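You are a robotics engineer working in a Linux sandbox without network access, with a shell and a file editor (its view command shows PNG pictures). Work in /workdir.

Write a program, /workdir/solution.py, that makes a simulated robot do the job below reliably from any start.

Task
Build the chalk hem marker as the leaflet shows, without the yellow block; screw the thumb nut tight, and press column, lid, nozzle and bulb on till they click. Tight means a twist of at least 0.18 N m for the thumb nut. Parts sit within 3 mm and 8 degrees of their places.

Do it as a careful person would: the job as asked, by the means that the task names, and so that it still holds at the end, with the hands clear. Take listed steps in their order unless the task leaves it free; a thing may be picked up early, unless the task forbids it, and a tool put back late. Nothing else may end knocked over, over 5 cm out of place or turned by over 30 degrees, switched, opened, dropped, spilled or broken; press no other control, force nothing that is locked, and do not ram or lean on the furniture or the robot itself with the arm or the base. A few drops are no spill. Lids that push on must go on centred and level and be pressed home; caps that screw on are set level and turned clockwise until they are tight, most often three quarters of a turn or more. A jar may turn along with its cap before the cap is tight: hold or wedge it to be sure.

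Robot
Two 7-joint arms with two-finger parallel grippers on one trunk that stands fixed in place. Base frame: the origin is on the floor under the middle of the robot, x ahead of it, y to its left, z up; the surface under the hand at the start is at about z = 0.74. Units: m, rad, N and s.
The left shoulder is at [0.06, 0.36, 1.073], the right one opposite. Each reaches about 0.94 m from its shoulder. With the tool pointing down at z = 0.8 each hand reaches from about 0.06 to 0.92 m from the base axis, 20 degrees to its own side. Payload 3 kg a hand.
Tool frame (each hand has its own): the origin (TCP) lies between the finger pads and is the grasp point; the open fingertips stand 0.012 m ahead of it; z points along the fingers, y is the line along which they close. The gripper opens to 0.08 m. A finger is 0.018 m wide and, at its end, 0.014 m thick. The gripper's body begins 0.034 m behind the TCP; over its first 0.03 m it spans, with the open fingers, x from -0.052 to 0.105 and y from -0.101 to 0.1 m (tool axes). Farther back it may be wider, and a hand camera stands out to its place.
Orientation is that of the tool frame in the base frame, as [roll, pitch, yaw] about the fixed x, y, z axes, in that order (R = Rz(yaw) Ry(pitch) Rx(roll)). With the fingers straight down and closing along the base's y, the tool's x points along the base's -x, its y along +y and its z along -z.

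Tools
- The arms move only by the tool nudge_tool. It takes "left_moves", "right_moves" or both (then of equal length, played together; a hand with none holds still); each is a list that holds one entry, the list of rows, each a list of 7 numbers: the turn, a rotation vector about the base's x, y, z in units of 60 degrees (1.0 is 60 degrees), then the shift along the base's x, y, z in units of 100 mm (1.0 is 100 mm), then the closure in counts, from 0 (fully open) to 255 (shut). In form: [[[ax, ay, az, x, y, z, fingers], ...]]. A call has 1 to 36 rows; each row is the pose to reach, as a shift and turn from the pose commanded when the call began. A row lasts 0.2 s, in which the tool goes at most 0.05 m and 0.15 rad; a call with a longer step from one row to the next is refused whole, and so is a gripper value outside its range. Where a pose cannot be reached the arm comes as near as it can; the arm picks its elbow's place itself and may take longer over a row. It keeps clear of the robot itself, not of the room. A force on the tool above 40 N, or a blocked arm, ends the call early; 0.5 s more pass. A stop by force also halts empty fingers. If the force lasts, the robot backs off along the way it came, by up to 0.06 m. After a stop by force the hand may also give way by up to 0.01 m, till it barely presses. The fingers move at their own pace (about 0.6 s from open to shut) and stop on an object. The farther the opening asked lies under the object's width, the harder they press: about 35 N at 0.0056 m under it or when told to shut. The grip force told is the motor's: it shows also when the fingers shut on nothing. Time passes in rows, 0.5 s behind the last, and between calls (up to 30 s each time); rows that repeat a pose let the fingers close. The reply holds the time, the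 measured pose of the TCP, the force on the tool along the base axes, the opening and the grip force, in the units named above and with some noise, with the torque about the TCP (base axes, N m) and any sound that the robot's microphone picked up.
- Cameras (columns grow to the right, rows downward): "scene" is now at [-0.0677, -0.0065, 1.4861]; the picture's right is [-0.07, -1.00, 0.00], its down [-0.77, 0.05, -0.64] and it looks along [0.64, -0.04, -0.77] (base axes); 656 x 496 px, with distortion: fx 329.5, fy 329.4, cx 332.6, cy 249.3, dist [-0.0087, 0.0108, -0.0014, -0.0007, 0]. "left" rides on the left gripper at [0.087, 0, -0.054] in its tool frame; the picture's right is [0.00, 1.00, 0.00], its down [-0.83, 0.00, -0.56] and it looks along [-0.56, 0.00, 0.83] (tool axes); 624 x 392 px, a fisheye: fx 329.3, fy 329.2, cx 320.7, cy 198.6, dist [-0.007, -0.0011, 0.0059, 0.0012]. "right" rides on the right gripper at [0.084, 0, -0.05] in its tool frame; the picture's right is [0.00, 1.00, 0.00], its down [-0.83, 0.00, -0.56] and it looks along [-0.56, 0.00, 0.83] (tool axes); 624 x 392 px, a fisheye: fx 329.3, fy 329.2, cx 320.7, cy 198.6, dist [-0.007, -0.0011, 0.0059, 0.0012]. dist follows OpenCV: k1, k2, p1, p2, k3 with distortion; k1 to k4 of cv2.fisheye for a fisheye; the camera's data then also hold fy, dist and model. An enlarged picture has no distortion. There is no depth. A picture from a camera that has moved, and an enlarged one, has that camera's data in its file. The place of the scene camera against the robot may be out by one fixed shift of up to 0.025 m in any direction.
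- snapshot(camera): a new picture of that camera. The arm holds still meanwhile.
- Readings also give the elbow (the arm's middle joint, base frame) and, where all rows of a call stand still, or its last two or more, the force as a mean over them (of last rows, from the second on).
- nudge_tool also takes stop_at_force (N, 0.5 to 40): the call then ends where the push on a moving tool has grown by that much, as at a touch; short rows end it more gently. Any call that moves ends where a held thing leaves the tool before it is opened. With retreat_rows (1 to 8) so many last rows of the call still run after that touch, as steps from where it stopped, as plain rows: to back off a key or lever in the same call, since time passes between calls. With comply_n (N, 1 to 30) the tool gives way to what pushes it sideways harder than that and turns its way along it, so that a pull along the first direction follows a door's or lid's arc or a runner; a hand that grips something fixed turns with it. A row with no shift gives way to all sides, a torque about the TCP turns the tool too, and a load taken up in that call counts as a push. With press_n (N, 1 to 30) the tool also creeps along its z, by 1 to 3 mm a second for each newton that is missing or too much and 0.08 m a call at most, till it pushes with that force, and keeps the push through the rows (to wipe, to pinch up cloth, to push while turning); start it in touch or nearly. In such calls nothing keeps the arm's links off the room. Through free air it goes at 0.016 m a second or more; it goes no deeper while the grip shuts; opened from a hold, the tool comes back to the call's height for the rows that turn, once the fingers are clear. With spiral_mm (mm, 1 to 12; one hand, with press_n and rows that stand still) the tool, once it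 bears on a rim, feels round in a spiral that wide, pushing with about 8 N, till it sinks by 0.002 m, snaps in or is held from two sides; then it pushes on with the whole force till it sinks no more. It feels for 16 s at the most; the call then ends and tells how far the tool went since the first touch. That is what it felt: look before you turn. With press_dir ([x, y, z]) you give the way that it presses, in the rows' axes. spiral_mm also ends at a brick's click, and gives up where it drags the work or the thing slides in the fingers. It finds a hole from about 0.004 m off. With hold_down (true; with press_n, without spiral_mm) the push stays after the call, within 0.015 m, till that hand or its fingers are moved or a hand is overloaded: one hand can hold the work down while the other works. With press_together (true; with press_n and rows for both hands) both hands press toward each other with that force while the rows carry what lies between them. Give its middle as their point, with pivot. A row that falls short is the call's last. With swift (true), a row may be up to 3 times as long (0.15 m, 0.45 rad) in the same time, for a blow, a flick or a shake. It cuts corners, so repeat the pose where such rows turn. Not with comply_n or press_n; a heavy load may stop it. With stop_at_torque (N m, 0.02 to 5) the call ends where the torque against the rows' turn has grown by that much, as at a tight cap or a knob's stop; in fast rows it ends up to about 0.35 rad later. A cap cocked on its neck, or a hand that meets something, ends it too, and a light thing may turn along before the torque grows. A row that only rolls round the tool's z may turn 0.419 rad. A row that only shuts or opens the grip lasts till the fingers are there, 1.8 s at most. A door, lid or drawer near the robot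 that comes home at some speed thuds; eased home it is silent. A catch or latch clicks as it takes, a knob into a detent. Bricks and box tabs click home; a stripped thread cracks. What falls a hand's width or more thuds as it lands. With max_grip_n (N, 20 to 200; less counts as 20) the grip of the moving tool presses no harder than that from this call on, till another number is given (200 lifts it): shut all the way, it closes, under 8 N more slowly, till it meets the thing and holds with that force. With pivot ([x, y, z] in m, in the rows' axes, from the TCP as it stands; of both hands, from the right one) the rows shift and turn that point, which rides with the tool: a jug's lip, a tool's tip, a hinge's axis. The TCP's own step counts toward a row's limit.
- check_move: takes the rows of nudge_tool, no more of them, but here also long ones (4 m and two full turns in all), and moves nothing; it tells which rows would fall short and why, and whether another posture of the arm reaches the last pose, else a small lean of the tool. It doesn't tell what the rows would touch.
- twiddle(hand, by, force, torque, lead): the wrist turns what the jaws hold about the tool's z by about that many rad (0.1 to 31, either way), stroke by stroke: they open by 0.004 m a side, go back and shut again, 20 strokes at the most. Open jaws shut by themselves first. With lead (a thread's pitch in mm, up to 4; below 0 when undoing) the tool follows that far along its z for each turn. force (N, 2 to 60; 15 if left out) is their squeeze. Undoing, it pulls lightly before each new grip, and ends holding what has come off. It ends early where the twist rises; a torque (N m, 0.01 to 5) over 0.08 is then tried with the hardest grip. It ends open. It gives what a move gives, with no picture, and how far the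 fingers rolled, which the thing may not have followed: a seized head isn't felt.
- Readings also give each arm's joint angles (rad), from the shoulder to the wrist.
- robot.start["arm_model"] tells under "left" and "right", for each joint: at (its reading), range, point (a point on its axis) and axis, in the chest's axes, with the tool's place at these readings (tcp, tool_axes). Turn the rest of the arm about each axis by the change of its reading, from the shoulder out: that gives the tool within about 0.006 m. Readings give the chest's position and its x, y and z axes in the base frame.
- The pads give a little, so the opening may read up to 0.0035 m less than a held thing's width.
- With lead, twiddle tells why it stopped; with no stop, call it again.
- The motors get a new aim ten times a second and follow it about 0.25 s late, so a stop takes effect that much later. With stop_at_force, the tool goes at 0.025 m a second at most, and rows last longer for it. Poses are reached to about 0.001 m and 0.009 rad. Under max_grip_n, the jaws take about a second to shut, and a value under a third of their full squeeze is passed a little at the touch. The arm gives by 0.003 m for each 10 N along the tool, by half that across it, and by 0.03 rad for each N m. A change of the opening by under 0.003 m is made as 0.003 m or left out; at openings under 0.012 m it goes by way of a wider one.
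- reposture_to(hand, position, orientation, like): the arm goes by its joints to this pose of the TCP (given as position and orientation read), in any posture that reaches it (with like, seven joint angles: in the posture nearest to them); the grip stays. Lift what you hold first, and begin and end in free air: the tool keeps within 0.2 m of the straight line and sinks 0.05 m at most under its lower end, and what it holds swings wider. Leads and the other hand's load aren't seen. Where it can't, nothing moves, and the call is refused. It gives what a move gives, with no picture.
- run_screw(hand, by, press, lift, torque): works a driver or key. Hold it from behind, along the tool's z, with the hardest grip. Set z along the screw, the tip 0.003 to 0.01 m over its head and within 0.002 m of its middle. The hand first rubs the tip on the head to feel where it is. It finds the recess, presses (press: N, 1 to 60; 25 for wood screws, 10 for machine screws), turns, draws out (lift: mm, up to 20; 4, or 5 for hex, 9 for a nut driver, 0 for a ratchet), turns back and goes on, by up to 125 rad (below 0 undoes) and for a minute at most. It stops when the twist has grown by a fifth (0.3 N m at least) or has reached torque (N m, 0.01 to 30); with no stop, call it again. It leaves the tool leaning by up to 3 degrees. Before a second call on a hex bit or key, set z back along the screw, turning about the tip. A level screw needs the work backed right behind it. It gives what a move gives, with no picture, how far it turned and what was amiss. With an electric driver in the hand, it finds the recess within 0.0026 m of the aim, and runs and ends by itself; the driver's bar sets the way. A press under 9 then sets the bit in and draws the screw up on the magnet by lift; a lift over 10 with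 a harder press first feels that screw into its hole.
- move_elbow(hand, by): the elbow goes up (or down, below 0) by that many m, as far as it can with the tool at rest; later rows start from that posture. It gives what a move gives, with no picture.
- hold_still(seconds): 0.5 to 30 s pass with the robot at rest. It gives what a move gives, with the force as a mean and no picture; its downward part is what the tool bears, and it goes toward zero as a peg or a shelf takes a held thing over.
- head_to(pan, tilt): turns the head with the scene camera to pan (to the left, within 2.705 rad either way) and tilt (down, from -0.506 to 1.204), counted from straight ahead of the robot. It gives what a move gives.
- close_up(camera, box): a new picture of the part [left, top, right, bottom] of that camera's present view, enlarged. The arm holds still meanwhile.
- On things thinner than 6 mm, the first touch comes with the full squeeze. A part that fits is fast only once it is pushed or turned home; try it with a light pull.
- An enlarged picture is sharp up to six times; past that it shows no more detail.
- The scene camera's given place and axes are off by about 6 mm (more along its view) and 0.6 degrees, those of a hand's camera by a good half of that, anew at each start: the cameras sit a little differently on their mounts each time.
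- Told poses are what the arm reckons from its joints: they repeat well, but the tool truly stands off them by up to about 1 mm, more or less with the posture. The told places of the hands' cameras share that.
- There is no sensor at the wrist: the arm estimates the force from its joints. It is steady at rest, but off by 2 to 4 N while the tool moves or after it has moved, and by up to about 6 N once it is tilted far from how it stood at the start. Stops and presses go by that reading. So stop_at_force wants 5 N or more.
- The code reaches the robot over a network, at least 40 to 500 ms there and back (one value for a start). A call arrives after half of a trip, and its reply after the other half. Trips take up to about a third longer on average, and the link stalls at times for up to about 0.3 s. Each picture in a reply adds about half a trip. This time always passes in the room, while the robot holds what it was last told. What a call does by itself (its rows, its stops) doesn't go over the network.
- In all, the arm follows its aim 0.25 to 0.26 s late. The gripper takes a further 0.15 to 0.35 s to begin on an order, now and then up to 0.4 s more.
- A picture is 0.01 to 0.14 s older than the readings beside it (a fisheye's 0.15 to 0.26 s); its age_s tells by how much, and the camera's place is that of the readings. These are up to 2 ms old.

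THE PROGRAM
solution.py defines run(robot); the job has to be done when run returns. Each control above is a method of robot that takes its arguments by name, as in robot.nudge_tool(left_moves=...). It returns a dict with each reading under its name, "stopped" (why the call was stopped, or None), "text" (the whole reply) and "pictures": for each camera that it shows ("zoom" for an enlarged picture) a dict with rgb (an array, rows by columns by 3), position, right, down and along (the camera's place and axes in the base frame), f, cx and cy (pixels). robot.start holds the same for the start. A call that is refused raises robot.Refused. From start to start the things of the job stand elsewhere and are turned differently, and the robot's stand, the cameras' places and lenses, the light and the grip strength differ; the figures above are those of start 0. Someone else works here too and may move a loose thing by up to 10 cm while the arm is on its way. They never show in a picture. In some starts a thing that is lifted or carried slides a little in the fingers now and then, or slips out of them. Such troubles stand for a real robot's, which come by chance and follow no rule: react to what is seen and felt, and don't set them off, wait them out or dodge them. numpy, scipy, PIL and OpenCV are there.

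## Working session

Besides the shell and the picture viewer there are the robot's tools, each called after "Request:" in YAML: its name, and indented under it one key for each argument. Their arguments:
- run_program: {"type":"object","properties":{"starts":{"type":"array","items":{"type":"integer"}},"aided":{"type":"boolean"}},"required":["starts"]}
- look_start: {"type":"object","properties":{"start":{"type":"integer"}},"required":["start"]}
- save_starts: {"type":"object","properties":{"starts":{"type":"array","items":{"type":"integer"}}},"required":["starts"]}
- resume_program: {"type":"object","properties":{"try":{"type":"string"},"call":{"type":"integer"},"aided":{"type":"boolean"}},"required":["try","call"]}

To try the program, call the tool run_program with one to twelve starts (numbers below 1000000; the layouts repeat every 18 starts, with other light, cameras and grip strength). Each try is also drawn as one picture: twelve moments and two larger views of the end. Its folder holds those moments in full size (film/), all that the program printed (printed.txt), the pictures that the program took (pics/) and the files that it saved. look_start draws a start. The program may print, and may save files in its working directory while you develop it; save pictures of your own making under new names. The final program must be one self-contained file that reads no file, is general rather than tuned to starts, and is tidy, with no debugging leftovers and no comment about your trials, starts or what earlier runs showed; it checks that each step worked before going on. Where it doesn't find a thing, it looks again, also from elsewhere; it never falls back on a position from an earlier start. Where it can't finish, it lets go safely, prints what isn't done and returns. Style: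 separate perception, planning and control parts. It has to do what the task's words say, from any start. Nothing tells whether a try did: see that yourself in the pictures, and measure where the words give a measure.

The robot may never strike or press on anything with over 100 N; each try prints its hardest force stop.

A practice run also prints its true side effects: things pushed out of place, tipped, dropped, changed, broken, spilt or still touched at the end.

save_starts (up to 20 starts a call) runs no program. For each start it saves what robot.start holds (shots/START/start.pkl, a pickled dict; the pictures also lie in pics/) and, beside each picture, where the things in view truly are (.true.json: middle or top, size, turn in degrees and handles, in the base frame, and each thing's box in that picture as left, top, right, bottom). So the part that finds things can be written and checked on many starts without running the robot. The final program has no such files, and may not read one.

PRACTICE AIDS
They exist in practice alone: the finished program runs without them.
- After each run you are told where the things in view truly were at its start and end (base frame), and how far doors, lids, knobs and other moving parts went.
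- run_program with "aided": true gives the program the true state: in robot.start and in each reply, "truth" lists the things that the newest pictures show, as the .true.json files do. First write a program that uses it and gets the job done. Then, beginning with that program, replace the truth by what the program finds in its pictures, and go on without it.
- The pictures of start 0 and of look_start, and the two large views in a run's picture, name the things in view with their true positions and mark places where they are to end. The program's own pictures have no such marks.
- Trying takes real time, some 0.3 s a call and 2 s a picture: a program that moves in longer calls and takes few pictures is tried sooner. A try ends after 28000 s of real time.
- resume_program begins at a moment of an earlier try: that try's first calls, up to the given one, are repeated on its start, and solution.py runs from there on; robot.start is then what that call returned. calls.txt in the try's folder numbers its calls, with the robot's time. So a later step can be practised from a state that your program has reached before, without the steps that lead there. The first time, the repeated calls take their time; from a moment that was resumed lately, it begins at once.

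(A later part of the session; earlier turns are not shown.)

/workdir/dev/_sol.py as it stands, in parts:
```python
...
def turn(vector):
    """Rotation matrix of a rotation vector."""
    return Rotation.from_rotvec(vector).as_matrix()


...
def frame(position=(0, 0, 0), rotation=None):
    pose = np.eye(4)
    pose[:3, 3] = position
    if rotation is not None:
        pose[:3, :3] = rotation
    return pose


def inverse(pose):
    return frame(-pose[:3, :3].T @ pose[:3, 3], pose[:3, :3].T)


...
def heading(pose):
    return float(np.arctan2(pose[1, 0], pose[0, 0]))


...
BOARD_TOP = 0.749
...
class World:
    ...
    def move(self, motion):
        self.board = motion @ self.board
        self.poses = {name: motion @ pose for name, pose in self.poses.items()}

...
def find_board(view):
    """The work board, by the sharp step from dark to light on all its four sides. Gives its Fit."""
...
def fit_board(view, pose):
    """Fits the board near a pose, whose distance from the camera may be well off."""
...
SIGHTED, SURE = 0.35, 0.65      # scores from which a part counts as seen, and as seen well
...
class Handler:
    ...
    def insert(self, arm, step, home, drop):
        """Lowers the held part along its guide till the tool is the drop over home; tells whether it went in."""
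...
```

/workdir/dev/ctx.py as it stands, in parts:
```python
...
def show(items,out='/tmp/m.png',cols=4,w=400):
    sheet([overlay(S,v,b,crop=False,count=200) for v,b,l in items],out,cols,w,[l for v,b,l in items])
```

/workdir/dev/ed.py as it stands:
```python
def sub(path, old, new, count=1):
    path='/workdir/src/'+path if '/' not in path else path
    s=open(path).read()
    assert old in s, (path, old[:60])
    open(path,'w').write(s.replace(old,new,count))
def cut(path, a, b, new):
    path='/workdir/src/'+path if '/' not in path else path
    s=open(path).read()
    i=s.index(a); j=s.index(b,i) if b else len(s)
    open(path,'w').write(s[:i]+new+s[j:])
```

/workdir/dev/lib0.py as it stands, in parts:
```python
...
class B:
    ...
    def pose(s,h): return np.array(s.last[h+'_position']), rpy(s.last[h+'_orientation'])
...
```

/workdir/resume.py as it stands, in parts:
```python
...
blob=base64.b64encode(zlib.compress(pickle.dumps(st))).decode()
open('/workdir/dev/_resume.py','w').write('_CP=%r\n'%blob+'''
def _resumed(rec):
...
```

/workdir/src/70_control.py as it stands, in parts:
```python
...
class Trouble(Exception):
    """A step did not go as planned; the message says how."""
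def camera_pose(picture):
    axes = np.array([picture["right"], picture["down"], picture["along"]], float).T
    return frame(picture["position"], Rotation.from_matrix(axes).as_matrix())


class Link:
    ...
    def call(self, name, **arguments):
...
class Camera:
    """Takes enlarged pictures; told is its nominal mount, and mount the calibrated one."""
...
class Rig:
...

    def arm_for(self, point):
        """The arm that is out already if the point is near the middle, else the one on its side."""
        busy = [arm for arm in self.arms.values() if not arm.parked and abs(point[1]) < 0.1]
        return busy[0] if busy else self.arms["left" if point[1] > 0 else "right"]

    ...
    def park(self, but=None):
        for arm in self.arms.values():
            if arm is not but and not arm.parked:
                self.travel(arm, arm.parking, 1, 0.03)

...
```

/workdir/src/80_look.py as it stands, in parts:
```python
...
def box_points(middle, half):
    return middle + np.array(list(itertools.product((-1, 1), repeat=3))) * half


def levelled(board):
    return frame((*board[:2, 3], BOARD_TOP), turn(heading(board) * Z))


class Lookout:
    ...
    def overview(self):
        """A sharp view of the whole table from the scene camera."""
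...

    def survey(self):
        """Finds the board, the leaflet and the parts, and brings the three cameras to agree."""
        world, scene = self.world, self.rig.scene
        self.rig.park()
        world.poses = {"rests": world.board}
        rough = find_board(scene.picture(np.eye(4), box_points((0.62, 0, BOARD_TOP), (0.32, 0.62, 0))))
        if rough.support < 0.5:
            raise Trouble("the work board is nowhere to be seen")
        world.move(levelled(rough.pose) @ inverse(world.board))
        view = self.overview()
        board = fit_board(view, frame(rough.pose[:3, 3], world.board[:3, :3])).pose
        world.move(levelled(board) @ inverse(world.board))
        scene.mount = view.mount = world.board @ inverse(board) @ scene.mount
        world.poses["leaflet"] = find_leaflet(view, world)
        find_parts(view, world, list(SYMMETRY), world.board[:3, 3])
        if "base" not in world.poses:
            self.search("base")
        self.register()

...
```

```bash
cd /workdir; cat > /tmp/e15.py <<'E'
import sys; sys.path.insert(0,'/workdir/dev')
from ed import *
f='80_look.py'
cut(f,'''    def survey(self):''','''        world.move(levelled(board) @ inverse(world.board))''','''    def sight_board(self):
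        """The board's rough pose; the head is turned if it does not show."""
        for head in (None, (0, 0.8), (0.3, 0.9), (-0.3, 0.9)):
            if head:
                self.rig.turn_head(*head)
            fit = find_board(self.rig.scene.picture(np.eye(4), box_points((0.62, 0, BOARD_TOP), (0.32, 0.62, 0))))
            if fit.support > SURE:
                return frame(fit.pose[:3, 3], turn(heading(fit.pose) * Z))
        raise Trouble("the work board is nowhere to be seen")

    def survey(self):
        """Finds the board, the leaflet and the parts, and brings the three cameras to agree."""
        self.rig.park()
        rough, world, scene = self.sight_board(), self.world, self.rig.scene
        world.poses = {"rests": world.board}
        world.move(levelled(rough) @ inverse(world.board))
        view = self.overview()
        board = fit_board(view, rough).pose
''')
sub('70_control.py','''    def arm_for(self, point):''','''    def turn_head(self, pan, tilt):
        self.link.call("head_to", pan=pan, tilt=tilt)
        picture = self.link.call("snapshot", camera="scene")["pictures"]["scene"]
        self.scene = Camera(self.link, "scene", camera_pose(picture))

    def arm_for(self, point):''')
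E
python3 /tmp/e15.py; grep -n -B3 -A26 "TROUBLE the part slipped" runs/021_start45/notes.txt | cut -c1-220; echo; sed -n '/===== blue/,/===== red/p' runs/021_start37/notes.txt | cut -c1-200 | head -50
```

```text
94-[259] plan sieve right True 0.6 slant 0 0 tcp [ 0.  0. 16.]
95-[262] inspect sieve (0.82, array([-0.5, -0.4, -0.2]), 0.2)
96-[266] grasp sieve False 0.0185 27.8 d-0.2 0.1 -0.0 r0.3 -0.2 -0.0
97:[269] TROUBLE the part slipped out of the right hand
98-[277] refresh 0.9 {'bulb': (0.96, 1), 'yellow block': (0.96, 2), 'nozzle': (0.94, 0), 'lid': (0.9, 0), 'pipe': (0.86, 2), 'sieve': (0.68, False)} missing []
99-[279] marker 0.76 208 d-1.0 -0.3 0.2 r-0.0 0.1 -0.0
100-[280] on guide 0.0 d0.3 0.0 0.4 r-0.0 0.9 -0.0
101-[285] study sieve [(0.7, 0), (0.78, 0)] d0.7 -0.4 0.3 r-0.0 -0.2 0.2
102-[285] plan sieve right True 3.3 slant 56 56 tcp [ 5.   0.  16.4]
103-[288] inspect sieve (0.41, array([0. , 0.6, 0.2]), 2.6)
104-[288] plan sieve right True 3.4 slant 54 56 tcp [ 5.   0.  20.4]
105-[290] inspect sieve (0.38, array([-0.4, -0.1,  0.1]), 5.4)
106-[290] plan sieve right True 3.1 slant 41 45 tcp [-4.2  0.  19.2]
107-[294] inspect sieve (0.77, array([ 0.3, -1.3,  0.1]), 0.5)
108-[294] plan sieve right True 3.4 slant 56 56 tcp [ 5.   0.  18.4]
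109-[297] inspect sieve (0.51, array([-0.1, -0.5, -0.6]), 178.2)
110-[303] study sieve [(0.89, 11), (0.83, 0)] d0.8 3.4 0.9 r10.9 -1.6 -0.1
111-[303] plan sieve right True 3.1 slant 40 45 tcp [-6.4  0.  17.4]
112-[306] inspect sieve (0.74, array([0.2, 1.1, 0.1]), 2.7)
113-[309] grasp sieve False 0.0182 28.0 d0.2 0.1 0.4 r-0.0 0.0 0.0
114-[313] held sieve 0.89 d0.3 -0.3 0.3 r0.3 -2.4 0.1 gap 0.0182
115-[314] guide jar 0.89 354 d0.6 0.2 0.0 r0.0 -0.0 -0.0
116-[317] down False d0.5 -0.4 12.9 r-0.0 -0.1 -0.1 [1.3, -0.5, -1.8] None
117-[320] seated sieve 0.84 0.57 127 d0.1 0.0 0.8 r0.2 -0.1 -0.0
118-[320] ===== lid t=785
119-[320] plan lid right True 0.3 slant 0 0 tcp [ 0.  0. 15.]
120-[322] inspect lid (0.84, array([ 2. , -1.2,  0.9]), 0.1)
121-[325] grasp lid False 0.0337 28.3 d0.7 -0.0 -0.3 r-0.1 -0.1 -0.2
122-[329] held lid 0.86 d-0.1 -0.0 -0.1 r0.1 0.0 -0.2 gap 0.0337
123-[330] guide jar 0.88 312 d0.6 0.3 0.0 r-0.0 0.0 -0.0

[39] ===== blue block t=78
[44] study blue block [(0.79, 23), (0.73, 23)] d0.5 -0.5 -1.2 r-0.8 0.5 0.6
[44] plan blue block left True 0.9 slant 1 22 tcp [ 1.1  0.  28.8]
[46] inspect blue block (0.45, array([ 5.1, -0.5,  2.1]), 22.4)
[52] study blue block [(0.62, 23), (0.79, 23)] d-0.7 0.3 0.9 r0.5 -0.2 -0.7
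[52] plan blue block left True 0.9 slant 1 22 tcp [ 1.1  0.  28.8]
[54] inspect blue block (0.44, array([ 4.8, -2. ,  1.9]), 21.7)
[59] study blue block [(0.63, 23), (0.79, 23)] d-0.8 0.5 0.8 r0.5 -0.2 -0.6
[59] plan blue block left True 0.9 slant 1 22 tcp [ 1.1  0.  28.8]
[61] inspect blue block (0.44, array([ 4.3, -2. ,  1.6]), 21.5)
[66] study blue block [(0.64, 23), (0.79, 23)] d-0.8 0.5 0.8 r0.6 -0.2 -0.6
[66] plan blue block left True 0.9 slant 1 22 tcp [ 1.1  0.  28.8]
[68] inspect blue block (0.45, array([ 5.2, -0.5,  2. ]), 22.6)
[73] study blue block [(0.62, 23), (0.79, 23)] d-0.6 0.3 0.9 r0.5 -0.2 -0.7
[73] plan blue block left True 0.9 slant 1 22 tcp [ 1.1  0.  28.8]
[75] inspect blue block (0.44, array([ 4.9, -2. ,  1.7]), 21.8)
[76] TROUBLE the blue block does not keep still
[84] refresh 0.95 {'carriage': (0.88, 0), 'blue block': (0.96, 6), 'sleeve': (0.94, 1), 'bulb': (0.94, 0), 'yellow block': (0.93, 0), 'lid': (0.93, 0), 'nut': (0.92, 0), 'nozzle': (0.91, 0), 'pipe': (
[86] marker 0.96 251 d0.8 0.6 0.2 r-0.0 -0.0 0.0
[87] on guide 0.01 d0.6 0.6 108.8 r0.2 0.0 -0.8
[92] study blue block [(0.64, 23), (0.79, 23)] d-0.7 -0.0 1.2 r0.7 -0.3 -0.8
[92] plan blue block left True 0.9 slant 1 22 tcp [ 1.1  0.  28.8]
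[94] inspect blue block (0.43, array([ 4.6, -2.3,  1.7]), 21.6)
[99] study blue block [(0.63, 23), (0.79, 23)] d-1.0 0.4 0.7 r0.5 -0.2 -0.6
[99] plan blue block left True 0.9 slant 1 22 tcp [ 1.1  0.  28.8]
[101] inspect blue block (0.44, array([ 5.1, -0.6,  2.2]), 22.9)
[106] study blue block [(0.63, 23), (0.79, 23)] d-1.0 0.4 1.1 r0.5 -0.2 -0.7
[106] plan blue block left True 0.9 slant 1 22 tcp [ 1.1  0.  28.8]
[108] inspect blue block (0.43, array([ 4.5, -2.1,  1.8]), 21.6)
[113] study blue block [(0.64, 23), (0.79, 23)] d-0.9 0.6 0.9 r0.6 -0.2 -0.7
[113] plan blue block left True 0.9 slant 1 22 tcp [ 1.1  0.  28.8]
[115] inspect blue block (0.41, array([ 4.4, -2.4,  2. ]), 21.9)
[121] study blue block [(0.63, 23), (0.78, 23)] d-0.7 0.4 0.9 r0.6 -0.2 -0.7
[121] plan blue block left True 0.9 slant 1 22 tcp [ 1.1  0.  28.8]
[123] inspect blue block (0.45, array([ 4.8, -0.5,  2.1]), 22.7)
[124] TROUBLE the blue block does not keep still
[132] refresh 0.95 {'carriage': (0.89, 0), 'blue block': (0.95, 7), 'bulb': (0.94, 1), 'sleeve': (0.94, 1), 'yellow block': (0.93, 0), 'lid': (0.93, 0), 'nut': (0.92, 0), 'nozzle': (0.91, 0), 'jar': (
[134] marker 0.96 250 d0.1 -0.3 0.1 r-0.1 -0.0 0.0
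[135] on guide 0.01 d0.4 1.0 108.3 r0.6 1.3 -0.5
[139] study blue block [(0.64, 23), (0.79, 23)] d-0.8 0.3 1.0 r0.6 -0.1 -0.7
[139] plan blue block left True 0.9 slant 1 22 tcp [ 1.1  0.  28.8]
[141] inspect blue block (0.43, array([ 4.7, -1.9,  2.1]), 21.6)
[148] study blue block [(0.63, 23), (0.79, 23)] d-0.8 0.2 0.7 r0.5 -0.2 -0.7
[148] plan blue block left True 0.9 slant 1 22 tcp [ 1.1  0.  28.8]
[150] inspect blue block (0.61, array([ 0.4, -0.9, -0.1]), 22.6)
[154] grasp blue block False 0.0259 25.2 d1.1 0.6 0.1 r-0.3 -0.0 -0.3
[158] held blue block 0.93 d0.1 0.9 0.0 r-1.9 0.5 -1.1 gap 0.0259
[159] guide column 0.92 363 d-1.1 -0.2 -0.0 r-0.0 -0.0 0.0
[162] down False d0.9 0.6 47.8 r-0.2 0.1 -0.3 [-0.8, 0.6, 0.4] None
[165] seated blue block 0.98 0.98 179 d0.1 0.1 -0.7 r1.1 -0.0 -0.4
```

```bash
cd /workdir; sed -n '/===== nut/,/===== jar/p' runs/021_start38/notes.txt | cut -c1-220 | head -80
```

```text
[112] ===== nut t=283
[112] plan nut left True 1.1 slant 0 0 tcp [ 0.  0. 14.]
[115] inspect nut (0.88, array([ 0.7,  0.6, -0.4]), 0.1)
[118] grasp nut False 0.0286 30.3 d0.1 -0.1 0.1 r-0.0 -0.1 -0.0
[123] held nut 0.68 d1.6 0.1 2.0 r-0.1 0.7 0.1 gap 0.0286
[124] guide column 0.84 189 d-0.3 1.2 0.0 r0.0 -0.0 0.1
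[127] down True d0.3 0.3 14.1 r0.1 -0.0 0.2 [-0.9, -2.2, 0.6] None
[128] feel d1.9 -1.4 7.0 r-0.1 -0.2 0.2 {'stopped': 'stopped in row 3 (left hand): it sank and bears again, or is held from two sides; the commanded pose is now the measured one', 'the left tool went since the first touc
[132] guide sleeve 0.78 65 d-0.5 -0.2 0.0 r0.0 0.0 1.1
[139] twist 4.4 0.0296 -0.03 [ 0.6477 -0.1288  0.8892] None
[144] twist 4.4 0.0292 0.03 [ 0.6479 -0.1274  0.8891] None
[149] twist 4.4 0.0287 0.07 [ 0.6473 -0.127   0.8896] None
[154] twist 4.4 0.0287 0.05 [ 0.6465 -0.1299  0.889 ] None
[159] twist 4.4 0.0287 0.01 [ 0.6456 -0.1288  0.8893] None
[164] twist 4.4 0.0287 0.01 [ 0.6451 -0.1292  0.8888] None
[169] twist 4.4 0.0287 -0.03 [ 0.6448 -0.1292  0.889 ] None
[174] twist 4.4 0.0287 0.0 [ 0.645  -0.1291  0.8891] None
[179] twist 4.4 0.0296 0.13 [ 0.6452 -0.13    0.8887] None
[183] twist 0.16 0.0292 0.21 [ 0.6483 -0.1282  0.8895] None
[185] twist 0.16 0.0294 0.15 [ 0.6472 -0.1288  0.8894] None
[187] twist 0.16 0.0289 -0.02 [ 0.647  -0.1293  0.8896] None
[189] twist 0.16 0.0291 0.18 [ 0.647  -0.1297  0.8897] None
[191] twist 0.16 0.0296 0.16 [ 0.6465 -0.1299  0.8898] None
[193] twist 0.16 0.0291 0.02 [ 0.646  -0.1302  0.8898] None
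[197] twist 4.4 0.0231 -0.02 [ 0.6466 -0.1306  0.8902] None
[202] twist 4.4 0.0241 0.05 [ 0.6484 -0.1289  0.8903] None
[207] twist 4.4 0.0241 0.01 [ 0.6474 -0.1296  0.8903] None
[211] TROUBLE the nut is not between the fingers
[219] refresh 0.68 {'yellow block': (0.96, 0), 'bulb': (0.96, 2), 'lid': (0.9, 0), 'jar': (0.89, 0), 'pipe': (0.89, 0), 'sieve': (0.85, 0), 'nozzle': (0.84, 1), 'nut': (0.51, False)} missing []
[221] marker 0.62 224 d0.3 0.8 -0.1 r-0.1 -0.0 -0.8
[222] on guide 0.75 d0.2 -0.1 -0.6 r-1.5 0.6 -0.0
[224] guide sleeve 0.87 74 d-0.2 -0.8 0.0 r-0.0 -0.0 0.3
[231] twist 4.4 0.0289 -0.11 [ 0.6122 -0.1658  0.8898] None
[236] twist 4.4 0.0287 0.23 [ 0.6128 -0.1661  0.8894] None
[241] twist 4.4 0.0287 0.13 [ 0.6114 -0.1667  0.8896] None
[246] twist 4.4 0.0287 -0.06 [ 0.6111 -0.1673  0.8891] None
[251] twist 4.4 0.0289 -0.05 [ 0.6113 -0.1681  0.8897] None
[256] twist 4.4 0.0291 -0.02 [ 0.6112 -0.1683  0.8892] None
[261] twist 4.4 0.0291 -0.02 [ 0.611  -0.1673  0.8895] None
[266] twist 4.4 0.0292 -0.01 [ 0.6115 -0.168   0.8892] None
[271] twist 4.4 0.0292 0.06 [ 0.6106 -0.1681  0.8887] None
[275] twist 0.16 0.0292 0.04 [ 0.6126 -0.166   0.8892] None
[277] twist 0.16 0.0287 0.09 [ 0.6125 -0.166   0.8894] None
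[281] twist 4.4 0.0294 0.11 [ 0.6112 -0.1693  0.8892] None
[285] twist 0.16 0.0292 0.09 [ 0.6124 -0.1661  0.8896] None
[287] twist 0.16 0.0287 -0.05 [ 0.6121 -0.1663  0.8895] None
[291] twist 4.4 0.0294 0.16 [ 0.6115 -0.1684  0.8893] None
[295] twist 0.16 0.0294 0.17 [ 0.6125 -0.1658  0.8898] None
[297] twist 0.16 0.0289 0.01 [ 0.6122 -0.167   0.8897] None
[301] twist 4.4 0.0294 0.18 [ 0.6117 -0.1686  0.8896] None
[305] twist 0.16 0.0294 0.12 [ 0.612  -0.1658  0.8895] None
[307] twist 0.16 0.0289 -0.02 [ 0.6124 -0.1668  0.8895] None
[311] twist 4.4 0.0291 0.14 [ 0.6115 -0.1681  0.8895] None
[315] twist 0.16 0.0294 0.15 [ 0.612  -0.1658  0.8898] None
[317] twist 0.16 0.0291 0.03 [ 0.6124 -0.1661  0.8894] None
[321] twist 4.4 0.0291 0.1 [ 0.6114 -0.1679  0.8895] None
[325] twist 0.16 0.0294 0.15 [ 0.6128 -0.1669  0.8892] None
[327] twist 0.16 0.0291 0.05 [ 0.6126 -0.1661  0.8891] None
[331] twist 4.4 0.0291 0.22 [ 0.6116 -0.1682  0.8896] None
[336] twist 4.4 0.0296 0.02 [ 0.6107 -0.1684  0.889 ] None
[340] twist 0.16 0.0294 0.19 [ 0.6131 -0.166   0.8896] None
[342] twist 0.16 0.0291 0.07 [ 0.6123 -0.166   0.8894] None
[344] twist 0.16 0.0287 0.23 [ 0.6121 -0.1671  0.8891] None
[346] twist 0.16 0.0294 0.18 [ 0.6126 -0.1661  0.8892] None
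[349] marker 0.67 190 d5.4 0.8 -0.1 r0.0 0.0 -8.1
[350] seated nut 0.9 0.87 350 d-0.3 -0.2 -0.7 r-0.1 -0.1 -0.0
[350] ===== jar t=813
```

```bash
cd /workdir; ls; wc -l src/*.py; cat src/85_handle.py
```

```text
build.sh
dev
pics
resume.py
runs
shots
solution.py
src
src_v1
start0
    23 src/00_head.py
    67 src/10_frames.py
   117 src/20_mesh.py
    78 src/25_parts.py
    93 src/27_world.py
   122 src/28_steps.py
   252 src/30_fit.py
   524 src/35_find.py
   168 src/50_arm.py
   133 src/55_route.py
   368 src/60_grasp.py
   239 src/70_control.py
   317 src/80_look.py
   240 src/85_handle.py
   103 src/90_job.py
  2844 total
# =============================================================================
# Handling
# =============================================================================

PRESSES = (22, 32)      # the forces (N) with which a click is sought
TIGHT = 0.18            # the twist (N m) that the nut has to bear
STROKE = 4.4            # the turn (rad) of one stroke on the nut
NUT_GAP, NUT_GRIP = 0.042, 0.023    # the opening asked between strokes, and in them


class Handler:
    """Picks parts up, puts them down and fits them."""

    def __init__(self, rig, lookout):
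        self.rig, self.lookout, self.world = rig, lookout, rig.world
        self.fast = set()       # the parts that have clicked or are tight
        self.taken = None       # the part that was picked up last, and where it lay

    def approach(self, name, plan):
        """Plans a transfer and brings the open hand behind its grasp, with the part seen from there."""
        world, transfer = self.world, None
        for _ in range(5):
            if name not in world.poses:
                self.lookout.search(name)
            if name in world.doubtful:
                self.lookout.study(name)
                transfer = None
            busy = next((hand for hand, arm in self.rig.arms.items() if not arm.parked), None)
            transfer = transfer or plan(self.rig.models, world, name, busy)
            if not transfer:
                world.doubtful.add(name)
                raise Trouble(f"there is no way to take the {name}")
            arm = self.rig.arms[transfer.hand]
            NOTE("plan", name, transfer.hand, transfer.final, round(transfer.cost, 1), "slant", round(angle_between(transfer.pick[:3, 2], -Z) / DEG), round(angle_between((transfer.goal @ transfer.grip.tool)[:3, 2], -Z) / DEG), "tcp", (transfer.grip.tool[:3, 3] / MM).round(1))
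            arm.opening = transfer.opening
            self.rig.go(arm, backed(transfer.pick, BACK_OFF))
            self.lookout.inspect(arm, name)
            transfer = adapted(transfer, arm.model, world, name)
            if transfer and name not in world.doubtful and arm.near(backed(transfer.pick, BACK_OFF), 0.012, 0.15):
                return transfer
        raise Trouble(f"the {name} does not keep still")

    def grasp(self, arm, name, transfer):
        grip = transfer.grip
        arm.opening = transfer.opening
        arm.glide(backed(transfer.pick, BACK_OFF - 0.01), 0.02)
        blocked = arm.creep(transfer.pick, TOUCH) and not arm.near(transfer.pick, 2 * MM)
        if not blocked:
            arm.set_fingers(0)
        NOTE("grasp", name, blocked, arm.gap, arm.reading("finger_force"), DELTA(transfer.pick, arm.tool))
        if blocked or not arm.gripping or not -grip.give < arm.gap - grip.width < 2 * MM:
            self.release(arm, transfer.opening, backed(arm.aim, BACK_OFF))
            arm.model.shunned.append(transfer.pick)
            self.world.doubtful.add(name)
            raise Trouble(f"the fingers did not close on the {name}")
        short = carry(inverse(arm.tool), transfer.pick[:3, 3]) * (1, 0, 1)
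        arm.cargo, arm.cargo_width = (SHAPES[name], shifted(inverse(grip.tool), short)), grip.width
        self.taken = name, transfer.pick @ inverse(grip.tool)
        del self.world.poses[name]
        self.fast.discard(name)
        self.rig.link.clicked = False
        arm.glide(shifted(arm.aim, 0.012 * Z), 0.006)

    def release(self, arm, opening, retreat):
        arm.cargo = None
        arm.set_fingers(opening)
        arm.glide(retreat, settle=SETTLE)

    def set_down(self, arm, name, goal):
        """Puts the held part down at a pose on the board, or as near to it as it comes."""
        shape = SHAPES[name]
        tool = goal @ inverse(arm.cargo[1])
        self.rig.go(arm, shifted(tool, 0.03 * Z))
        touched = arm.creep(shifted(tool, -4 * MM * Z), 6, 1.5 * MM)
        NOTE("set down", touched, DELTA(tool, arm.tool))
        self.world.poses[name] = pose = self.world.rested(shape, settled(name, arm.tool @ arm.cargo[1]))
        if pose[2, 2] < 0.99:
            self.world.doubtful.add(name)
        self.release(arm, min(arm.gap + 2 * RELEASE, OPEN), backed(arm.aim, BACK_OFF))

    def put_back(self):
        """Sets what a hand holds down where it was taken from."""
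        for arm in self.rig.arms.values():
            if arm.cargo:
                self.set_down(arm, *self.taken)

    def let_go(self):
        """Lowers what a hand still holds till it meets something, and lets go of it there."""
        for arm in self.rig.arms.values():
            if arm.cargo:
                arm.creep(shifted(arm.aim, (self.world.board[2, 3] - arm.aim[2, 3]) * Z), TOUCH)
                self.release(arm, min(arm.gap + RELEASE, OPEN), shifted(arm.aim, 0.06 * Z))

    def fit(self, arm, step, transfer):
        """Brings the held part onto its guide and down it, presses it if it clicks, and lets go."""
        world, entry = self.world, step.entry * MM
        drop = min(step.drops, key=lambda drop: abs(drop * MM - (transfer.goal - seat_of(step, world))[2, 3])) * MM

        def seat():
            return nearest_spin(seat_of(step, world), step.symmetry, transfer.goal)

        def tool_at(height):
            return shifted(seat(), height * Z) @ inverse(arm.cargo[1])

        pressed = False
        for _ in range(4):
            self.lookout.sight_seat(arm, step, tool_at(entry + HOVER))
            gap = arm.gap
            arm.glide(tool_at(entry + HOVER), 0.01)
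            arm.trim(tool_at(entry + 3 * MM))
            if abs(arm.gap - gap) > 2 * MM:     # the part has slid, or has sprung back into shape
                self.lookout.sight_held(arm, step.name)
                arm.trim(tool_at(entry + 3 * MM))
            if self.insert(arm, step, tool_at(0), drop):
                if step.fixing != "clicks" or self.press(arm, step) or pressed:
                    break
                pressed = True      # with no click it may stand beside its peg, so it is set on once more
            arm.glide(shifted(arm.aim, (tool_at(entry + HOVER) - arm.aim)[2, 3] * Z), 0.005)
        else:
            arm.model.shunned.append(tool_at(0))
            raise Trouble(f"the {step.name} did not go in")
        clear = shifted(arm.aim, (tool_at(entry + HOVER + 0.015) - arm.aim)[2, 3] * Z)
        world.poses[step.name] = seat_of(step, world)
        self.release(arm, transfer.grip.width + RELEASE, clear)

    def finish(self, arm, step):
        """Makes a part that was let go on its guide fast, and sees that it sits in its place."""
        try:
            if step.fixing == "screws" and step.name not in self.fast:
                arm = self.screw(arm, step)
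                self.lookout.find_marker(arm)
                self.world.poses[step.name] = seat_of(step, self.world)
            if step.fixing == "clicks" and step.name not in self.fast:
                arm = self.press_on_top(arm, step)
            if not self.lookout.confirm(arm, step):
                raise Trouble(f"the {step.name} does not sit in its place")
        except Trouble:
            del self.world.poses[step.name]
            raise
        self.world.built.append(step.name)

    def insert(self, arm, step, home, drop):
        """Lowers the held part along its guide till the tool is the drop over home; tells whether it went in."""
        def height():
            return (arm.tool - home)[2, 3]

        lowest, enough = drop or -4 * MM, drop + step.play
        for feels in range(3):
            if feels:
                arm.feel()
                NOTE("feel", DELTA(home, arm.tool), EXTRA(self.rig.link.readings))
            if height() > lowest + 1 * MM and not (feels and height() < enough):
                met = arm.creep(shifted(arm.aim, (lowest - height()) * Z), TOUCH, 2 * MM)
                NOTE("down", met, DELTA(home, arm.tool), arm.reading("wrist_force"), self.rig.link.readings.get("heard"))
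            if height() < enough or self.rig.link.clicked:
                return True
            if feels and height() > (step.entry - 2) * MM:
                break
        return False

    def press(self, arm, step):
        """Pushes straight down, each time harder, till the part has clicked; tells whether it has."""
        for force in PRESSES:
            before = arm.tool
            arm.creep(shifted(arm.aim, -0.018 * Z), force, 1 * MM)
            NOTE("press", force, DELTA(before, arm.tool), arm.reading("wrist_force"), self.rig.link.readings.get("heard"))
            if self.rig.link.clicked:
                self.fast.add(step.name)
                return True
        return False

    def hover_over(self, first, step, point, opening, without=()):
        """Takes a hand, fingers down, to a little over a point. Gives its arm, and its pose with the tips at the point."""
        for arm in sorted(self.rig.arms.values(), key=lambda arm: arm is not first):
            pose = plan_upright(arm.model, arm.tool, point + FINGERTIP * Z, Obstacles(self.world, without), opening)
            if pose is not None:
                arm.opening = opening
                self.rig.go(arm, shifted(pose, 0.025 * Z))
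                return arm, pose
        raise Trouble(f"the {step.name} cannot be reached from above")

    def press_on_top(self, arm, step):
        """Presses a part home with the shut fingers of the given arm or the other; gives the one that did it."""
        arm, pose = self.hover_over(arm, step, self.top_of(step.name) + 5 * MM * Z, 0, [step.name])
        arm.creep(shifted(pose, -8 * MM * Z), TOUCH, 2 * MM)
        self.press(arm, step)
        arm.opening = 0.04
        arm.glide(shifted(pose, 0.04 * Z), settle=SETTLE)
        return arm

    def screw(self, arm, step):
        """Runs the nut that sits on its stud down with a light grip, and tightens it; gives the arm that did it."""
        world = self.world
        arm, pose = self.hover_over(arm, step, seat_of(step, world)[:3, 3] + 2.5 * MM * Z, NUT_GAP)
        before, view = seat_of(step, world), arm.picture(carry(world.poses["sleeve"], SHAPES["sleeve"].corners), 25)
        self.lookout.follow_marker(arm, {"sleeve": self.top_of("sleeve")}, view)
        world.poses[step.name] = seat_of(step, world)
        pose = shifted(pose, (world.poses[step.name] - before)[:3, 3])
        arm.glide(shifted(pose, 0.02 * Z))
        try:
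            if arm.creep(pose, TOUCH):
                raise Trouble("the fingers do not get round the nut")
            for strokes in (9, 1, 1, 1, 1, 1, 2, 2):
                for _ in range(strokes):
                    arm.wind_back(STROKE)
                    self.twist(arm, STROKE, LIGHT)
                if self.tighten(arm):
                    self.fast.add(step.name)
                    return arm
            raise Trouble("the nut did not get tight")
        finally:
            self.release(arm, NUT_GAP, shifted(arm.aim, 0.04 * Z))

    def twist(self, arm, angle, squeeze):
        """One clockwise stroke. Gives the twist that the nut bears at its end: the torque that goes as the fingers open."""
        for _ in range(3):
            arm.opening, arm.squeeze = NUT_GRIP, squeeze
            arm.roll(angle, angle / 3 if squeeze == HARD else 0.4)
            gap, loaded = arm.gap, arm.reading("ft_torque")[2]
            arm.squeeze = HARD
            arm.set_fingers(NUT_GAP)
            NOTE("twist", angle, gap, round(loaded - arm.reading("ft_torque")[2], 2), arm.tool[:3, 3].round(4), self.rig.link.readings.get("heard"))
            if abs(gap - STEP_OF["nut"].pinches[0].width * MM) < 2.5 * MM:
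                return loaded - arm.reading("ft_torque")[2]
            arm.wind_back(STROKE)
        raise Trouble("the nut is not between the fingers")

    def tighten(self, arm):
        """Short, slow strokes with the hardest grip; tells whether three of them found the nut tight."""
        arm.wind_back(STROKE)
        firm = slack = 0
        while firm < 3 and slack < firm + 2:
            bears = self.twist(arm, 0.16, HARD) >= TIGHT
            firm, slack = firm + bears, slack + (not bears)
        return firm == 3

    def top_of(self, name):
        return carry(self.world.poses[name], SHAPES[name].corners[:, 2].max() * Z)
```

```bash
cd /workdir; cat src/90_job.py; cat dev/tail.py
```

```text
# =============================================================================
# The job
# =============================================================================

TRIES = 8       # how often a piece of work is begun anew


class Job:
    def __init__(self, robot):
        self.rig = Rig(robot)
        self.world = self.rig.world
        self.lookout = Lookout(self.rig)
        self.handler = Handler(self.rig, self.lookout)

    def build(self):
        self.persist(self.lookout.survey, self.rig.park)
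        for step in STEPS:
            self.bring_out(step)
        for step in STEPS:
            self.do(step)
        for step in self.persist(self.lookout.review, self.lookout.refresh):
            self.world.built.remove(step.name)
            del self.world.poses[step.name]
            self.do(step, troubled=True)

    def persist(self, work, recover, troubled=False):
        """Gives what the work gives; after trouble it recovers and begins anew."""
        for attempt in range(TRIES):
            try:
                if troubled or attempt:
                    recover()
                return work()
            except Trouble as trouble:
                NOTE("TROUBLE", trouble)
                if attempt == TRIES - 1:
                    raise
                print(f"Looking again: {trouble}.")

    def bring_out(self, step):
        """Lays a step's part in the open if the marker would come to stand in the way to it."""
        def work():
            if will_be_shut_in(self.rig.models, self.world, step.name):
                self.transfer(step, plan_afresh)

        self.persist(work, self.take_stock)

    def do(self, step, troubled=False):
        def work():
            for _ in range(4):
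                if step.name not in self.world.built:
                    self.transfer(step, plan_transfer)
            if step.name not in self.world.built:
                raise Trouble(f"the {step.name} does not come to lie so that it can be fitted")

        self.persist(work, functools.partial(self.recover, step), troubled)

    def transfer(self, step, plan):
        """Takes a step's part, and fits it or sets it down for a better grip."""
        transfer = self.handler.approach(step.name, plan)
        arm = self.rig.arms[transfer.hand]
        self.handler.grasp(arm, step.name, transfer)
        if transfer.final:
            self.handler.fit(arm, step, transfer)
            self.handler.finish(arm, step)
        else:
            self.handler.set_down(arm, step.name, transfer.goal)

    def take_stock(self):
        self.handler.put_back()
        self.lookout.refresh()

    def recover(self, step):
        """Empties the hands and looks at everything anew; a part that has got to its place is finished there."""
        self.take_stock()
        if step.name not in self.world.poses or step.name in self.world.doubtful:
            arm, seated = self.lookout.look_at_guide(step)
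            if seated:
                self.handler.finish(arm, step)

    def wind_up(self):
        """Empties the hands, takes them out of the way, and tells what is not done."""
        for chore in (self.handler.put_back, self.handler.let_go, self.rig.park):
            try:
                chore()
            except Trouble as trouble:
                print(f"While clearing the hands: {trouble}.")
        missing = [step.name for step in STEPS if step.name not in self.world.built]
        loose = [step.name for step in STEPS if step.fixing != "rests" and step.name not in self.handler.fast]
        for fault, names in (("not fitted", missing), ("not made fast", [name for name in loose if name not in missing])):
            if names:
                print(f"Not done; {fault}: {', '.join(names)}.")
        if not missing and not loose:
            print("The hem marker is built.")


def run(robot):
    job = Job(robot)
    try:
        job.build()
    except Trouble as trouble:
        print(f"Giving up: {trouble}.")
    finally:
        job.wind_up()


# ---- development only ----
import pickle as _pickle, time as _time, traceback as _tb
class _Recorder:
    def __init__(s, robot):
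        s._r=robot; s.start=robot.start; s.Refused=robot.Refused; s.log=[]; s.base=0; s.t0=_time.time()
    def __getattr__(s,name):
        f=getattr(s._r,name)
        def g(**k):
            try: r=f(**k)
            except s.Refused as e:
                s.log.append((name,k,str(e))); raise
            q=dict(r); q['pictures']={c:{a:b for a,b in p.items() if a!='rgb'} for c,p in r.get('pictures',{}).items()}
            s.log.append((name,k,q))
            if r.get('clock',0)>_CAP: raise SystemError('time cap')
            return r
        return g
_run=run
_CAP=1700
TRIES=6
def run(robot):
    rec=_Recorder(robot)
    globals()['REC']=rec
    try: _run(rec)
    finally:
        _pickle.dump((rec.start,rec.log),open('log.pkl','wb'))
        print('real %.0f s, cpu %.0f s'%(_time.time()-rec.t0,_time.process_time()))
_N=[0]
def NOTE(*a):
    with open('notes.txt','a') as f: print('[%d]'%(len(REC.log)+REC.base),*a,file=f)
def DELTA(a,b):
    return 'd%s r%s'%(' '.join('%.1f'%v for v in (b-a)[:3,3]*1e3),' '.join('%.1f'%v for v in turn_vector(b[:3,:3]@a[:3,:3].T)/DEG))
def EXTRA(r): return {k:(v[:70] if isinstance(v,str) and k=='stopped' and 'force on the tool changed' in v else v) for k,v in r.items() if not k.startswith(('left_','right_','chest','head','pictures','text','clock','truth','stopped in','left joints','right joints')) and v is not None}
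SOUND=EXTRA
def DRAW(view,bodies,label):
    im=np.ascontiguousarray(np.clip(view.image*1.2,0,255).astype(np.uint8))
    for i,(sh,T) in enumerate(bodies):
        if len(sh.edge_ends)<3 or sh is SHAPES['leaflet'] or not view.inside(view.project(carry(T,sh.probes))).any(): continue
        l=outline(sh,T,view,[b for j,b in enumerate(bodies) if j!=i],count=150)
        for q,r in zip(l.pixels,l.rim): cv2.circle(im,(int(q[0]*16),int(q[1]*16)),16,(0,255,0) if r else (255,0,255),-1,cv2.LINE_AA,4)
    im=np.ascontiguousarray(im[::-1,::-1]); cv2.putText(im,label,(5,28),0,.9,(255,255,0),2,cv2.LINE_AA)
    cv2.imwrite('d%03d_%d.jpg'%(len(REC.log)+REC.base,_N[0]),im[...,::-1]); _N[0]+=1
_do=Job.do
def _do_marked(self,step,troubled=False):
    r=self.rig
    st=dict(start=r.link.robot.start,readings={k:v for k,v in r.link.readings.items() if k!='pictures'},board=r.world.board,poses=r.world.poses,built=r.world.built,doubtful=r.world.doubtful,scene=(r.scene.mount,r.scene.grey),
        arms={h:(a.camera.mount,a.camera.grey,a.aim,a.opening) for h,a in r.arms.items()},call=len(REC.log)+REC.base,fast=self.handler.fast)
    if step.name in r.world.built: return
    if 1:
        _pickle.dump(st,open('cp_%s.pkl'%step.name.split()[0],'wb')); NOTE('=====',step.name,'t=%.0f'%r.link.readings['clock'])
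    _do(self,step,troubled)
Job.do=_do_marked
def _RESUME_HOOK(job,st): pass
np.set_printoptions(legacy='1.25',suppress=True)
```

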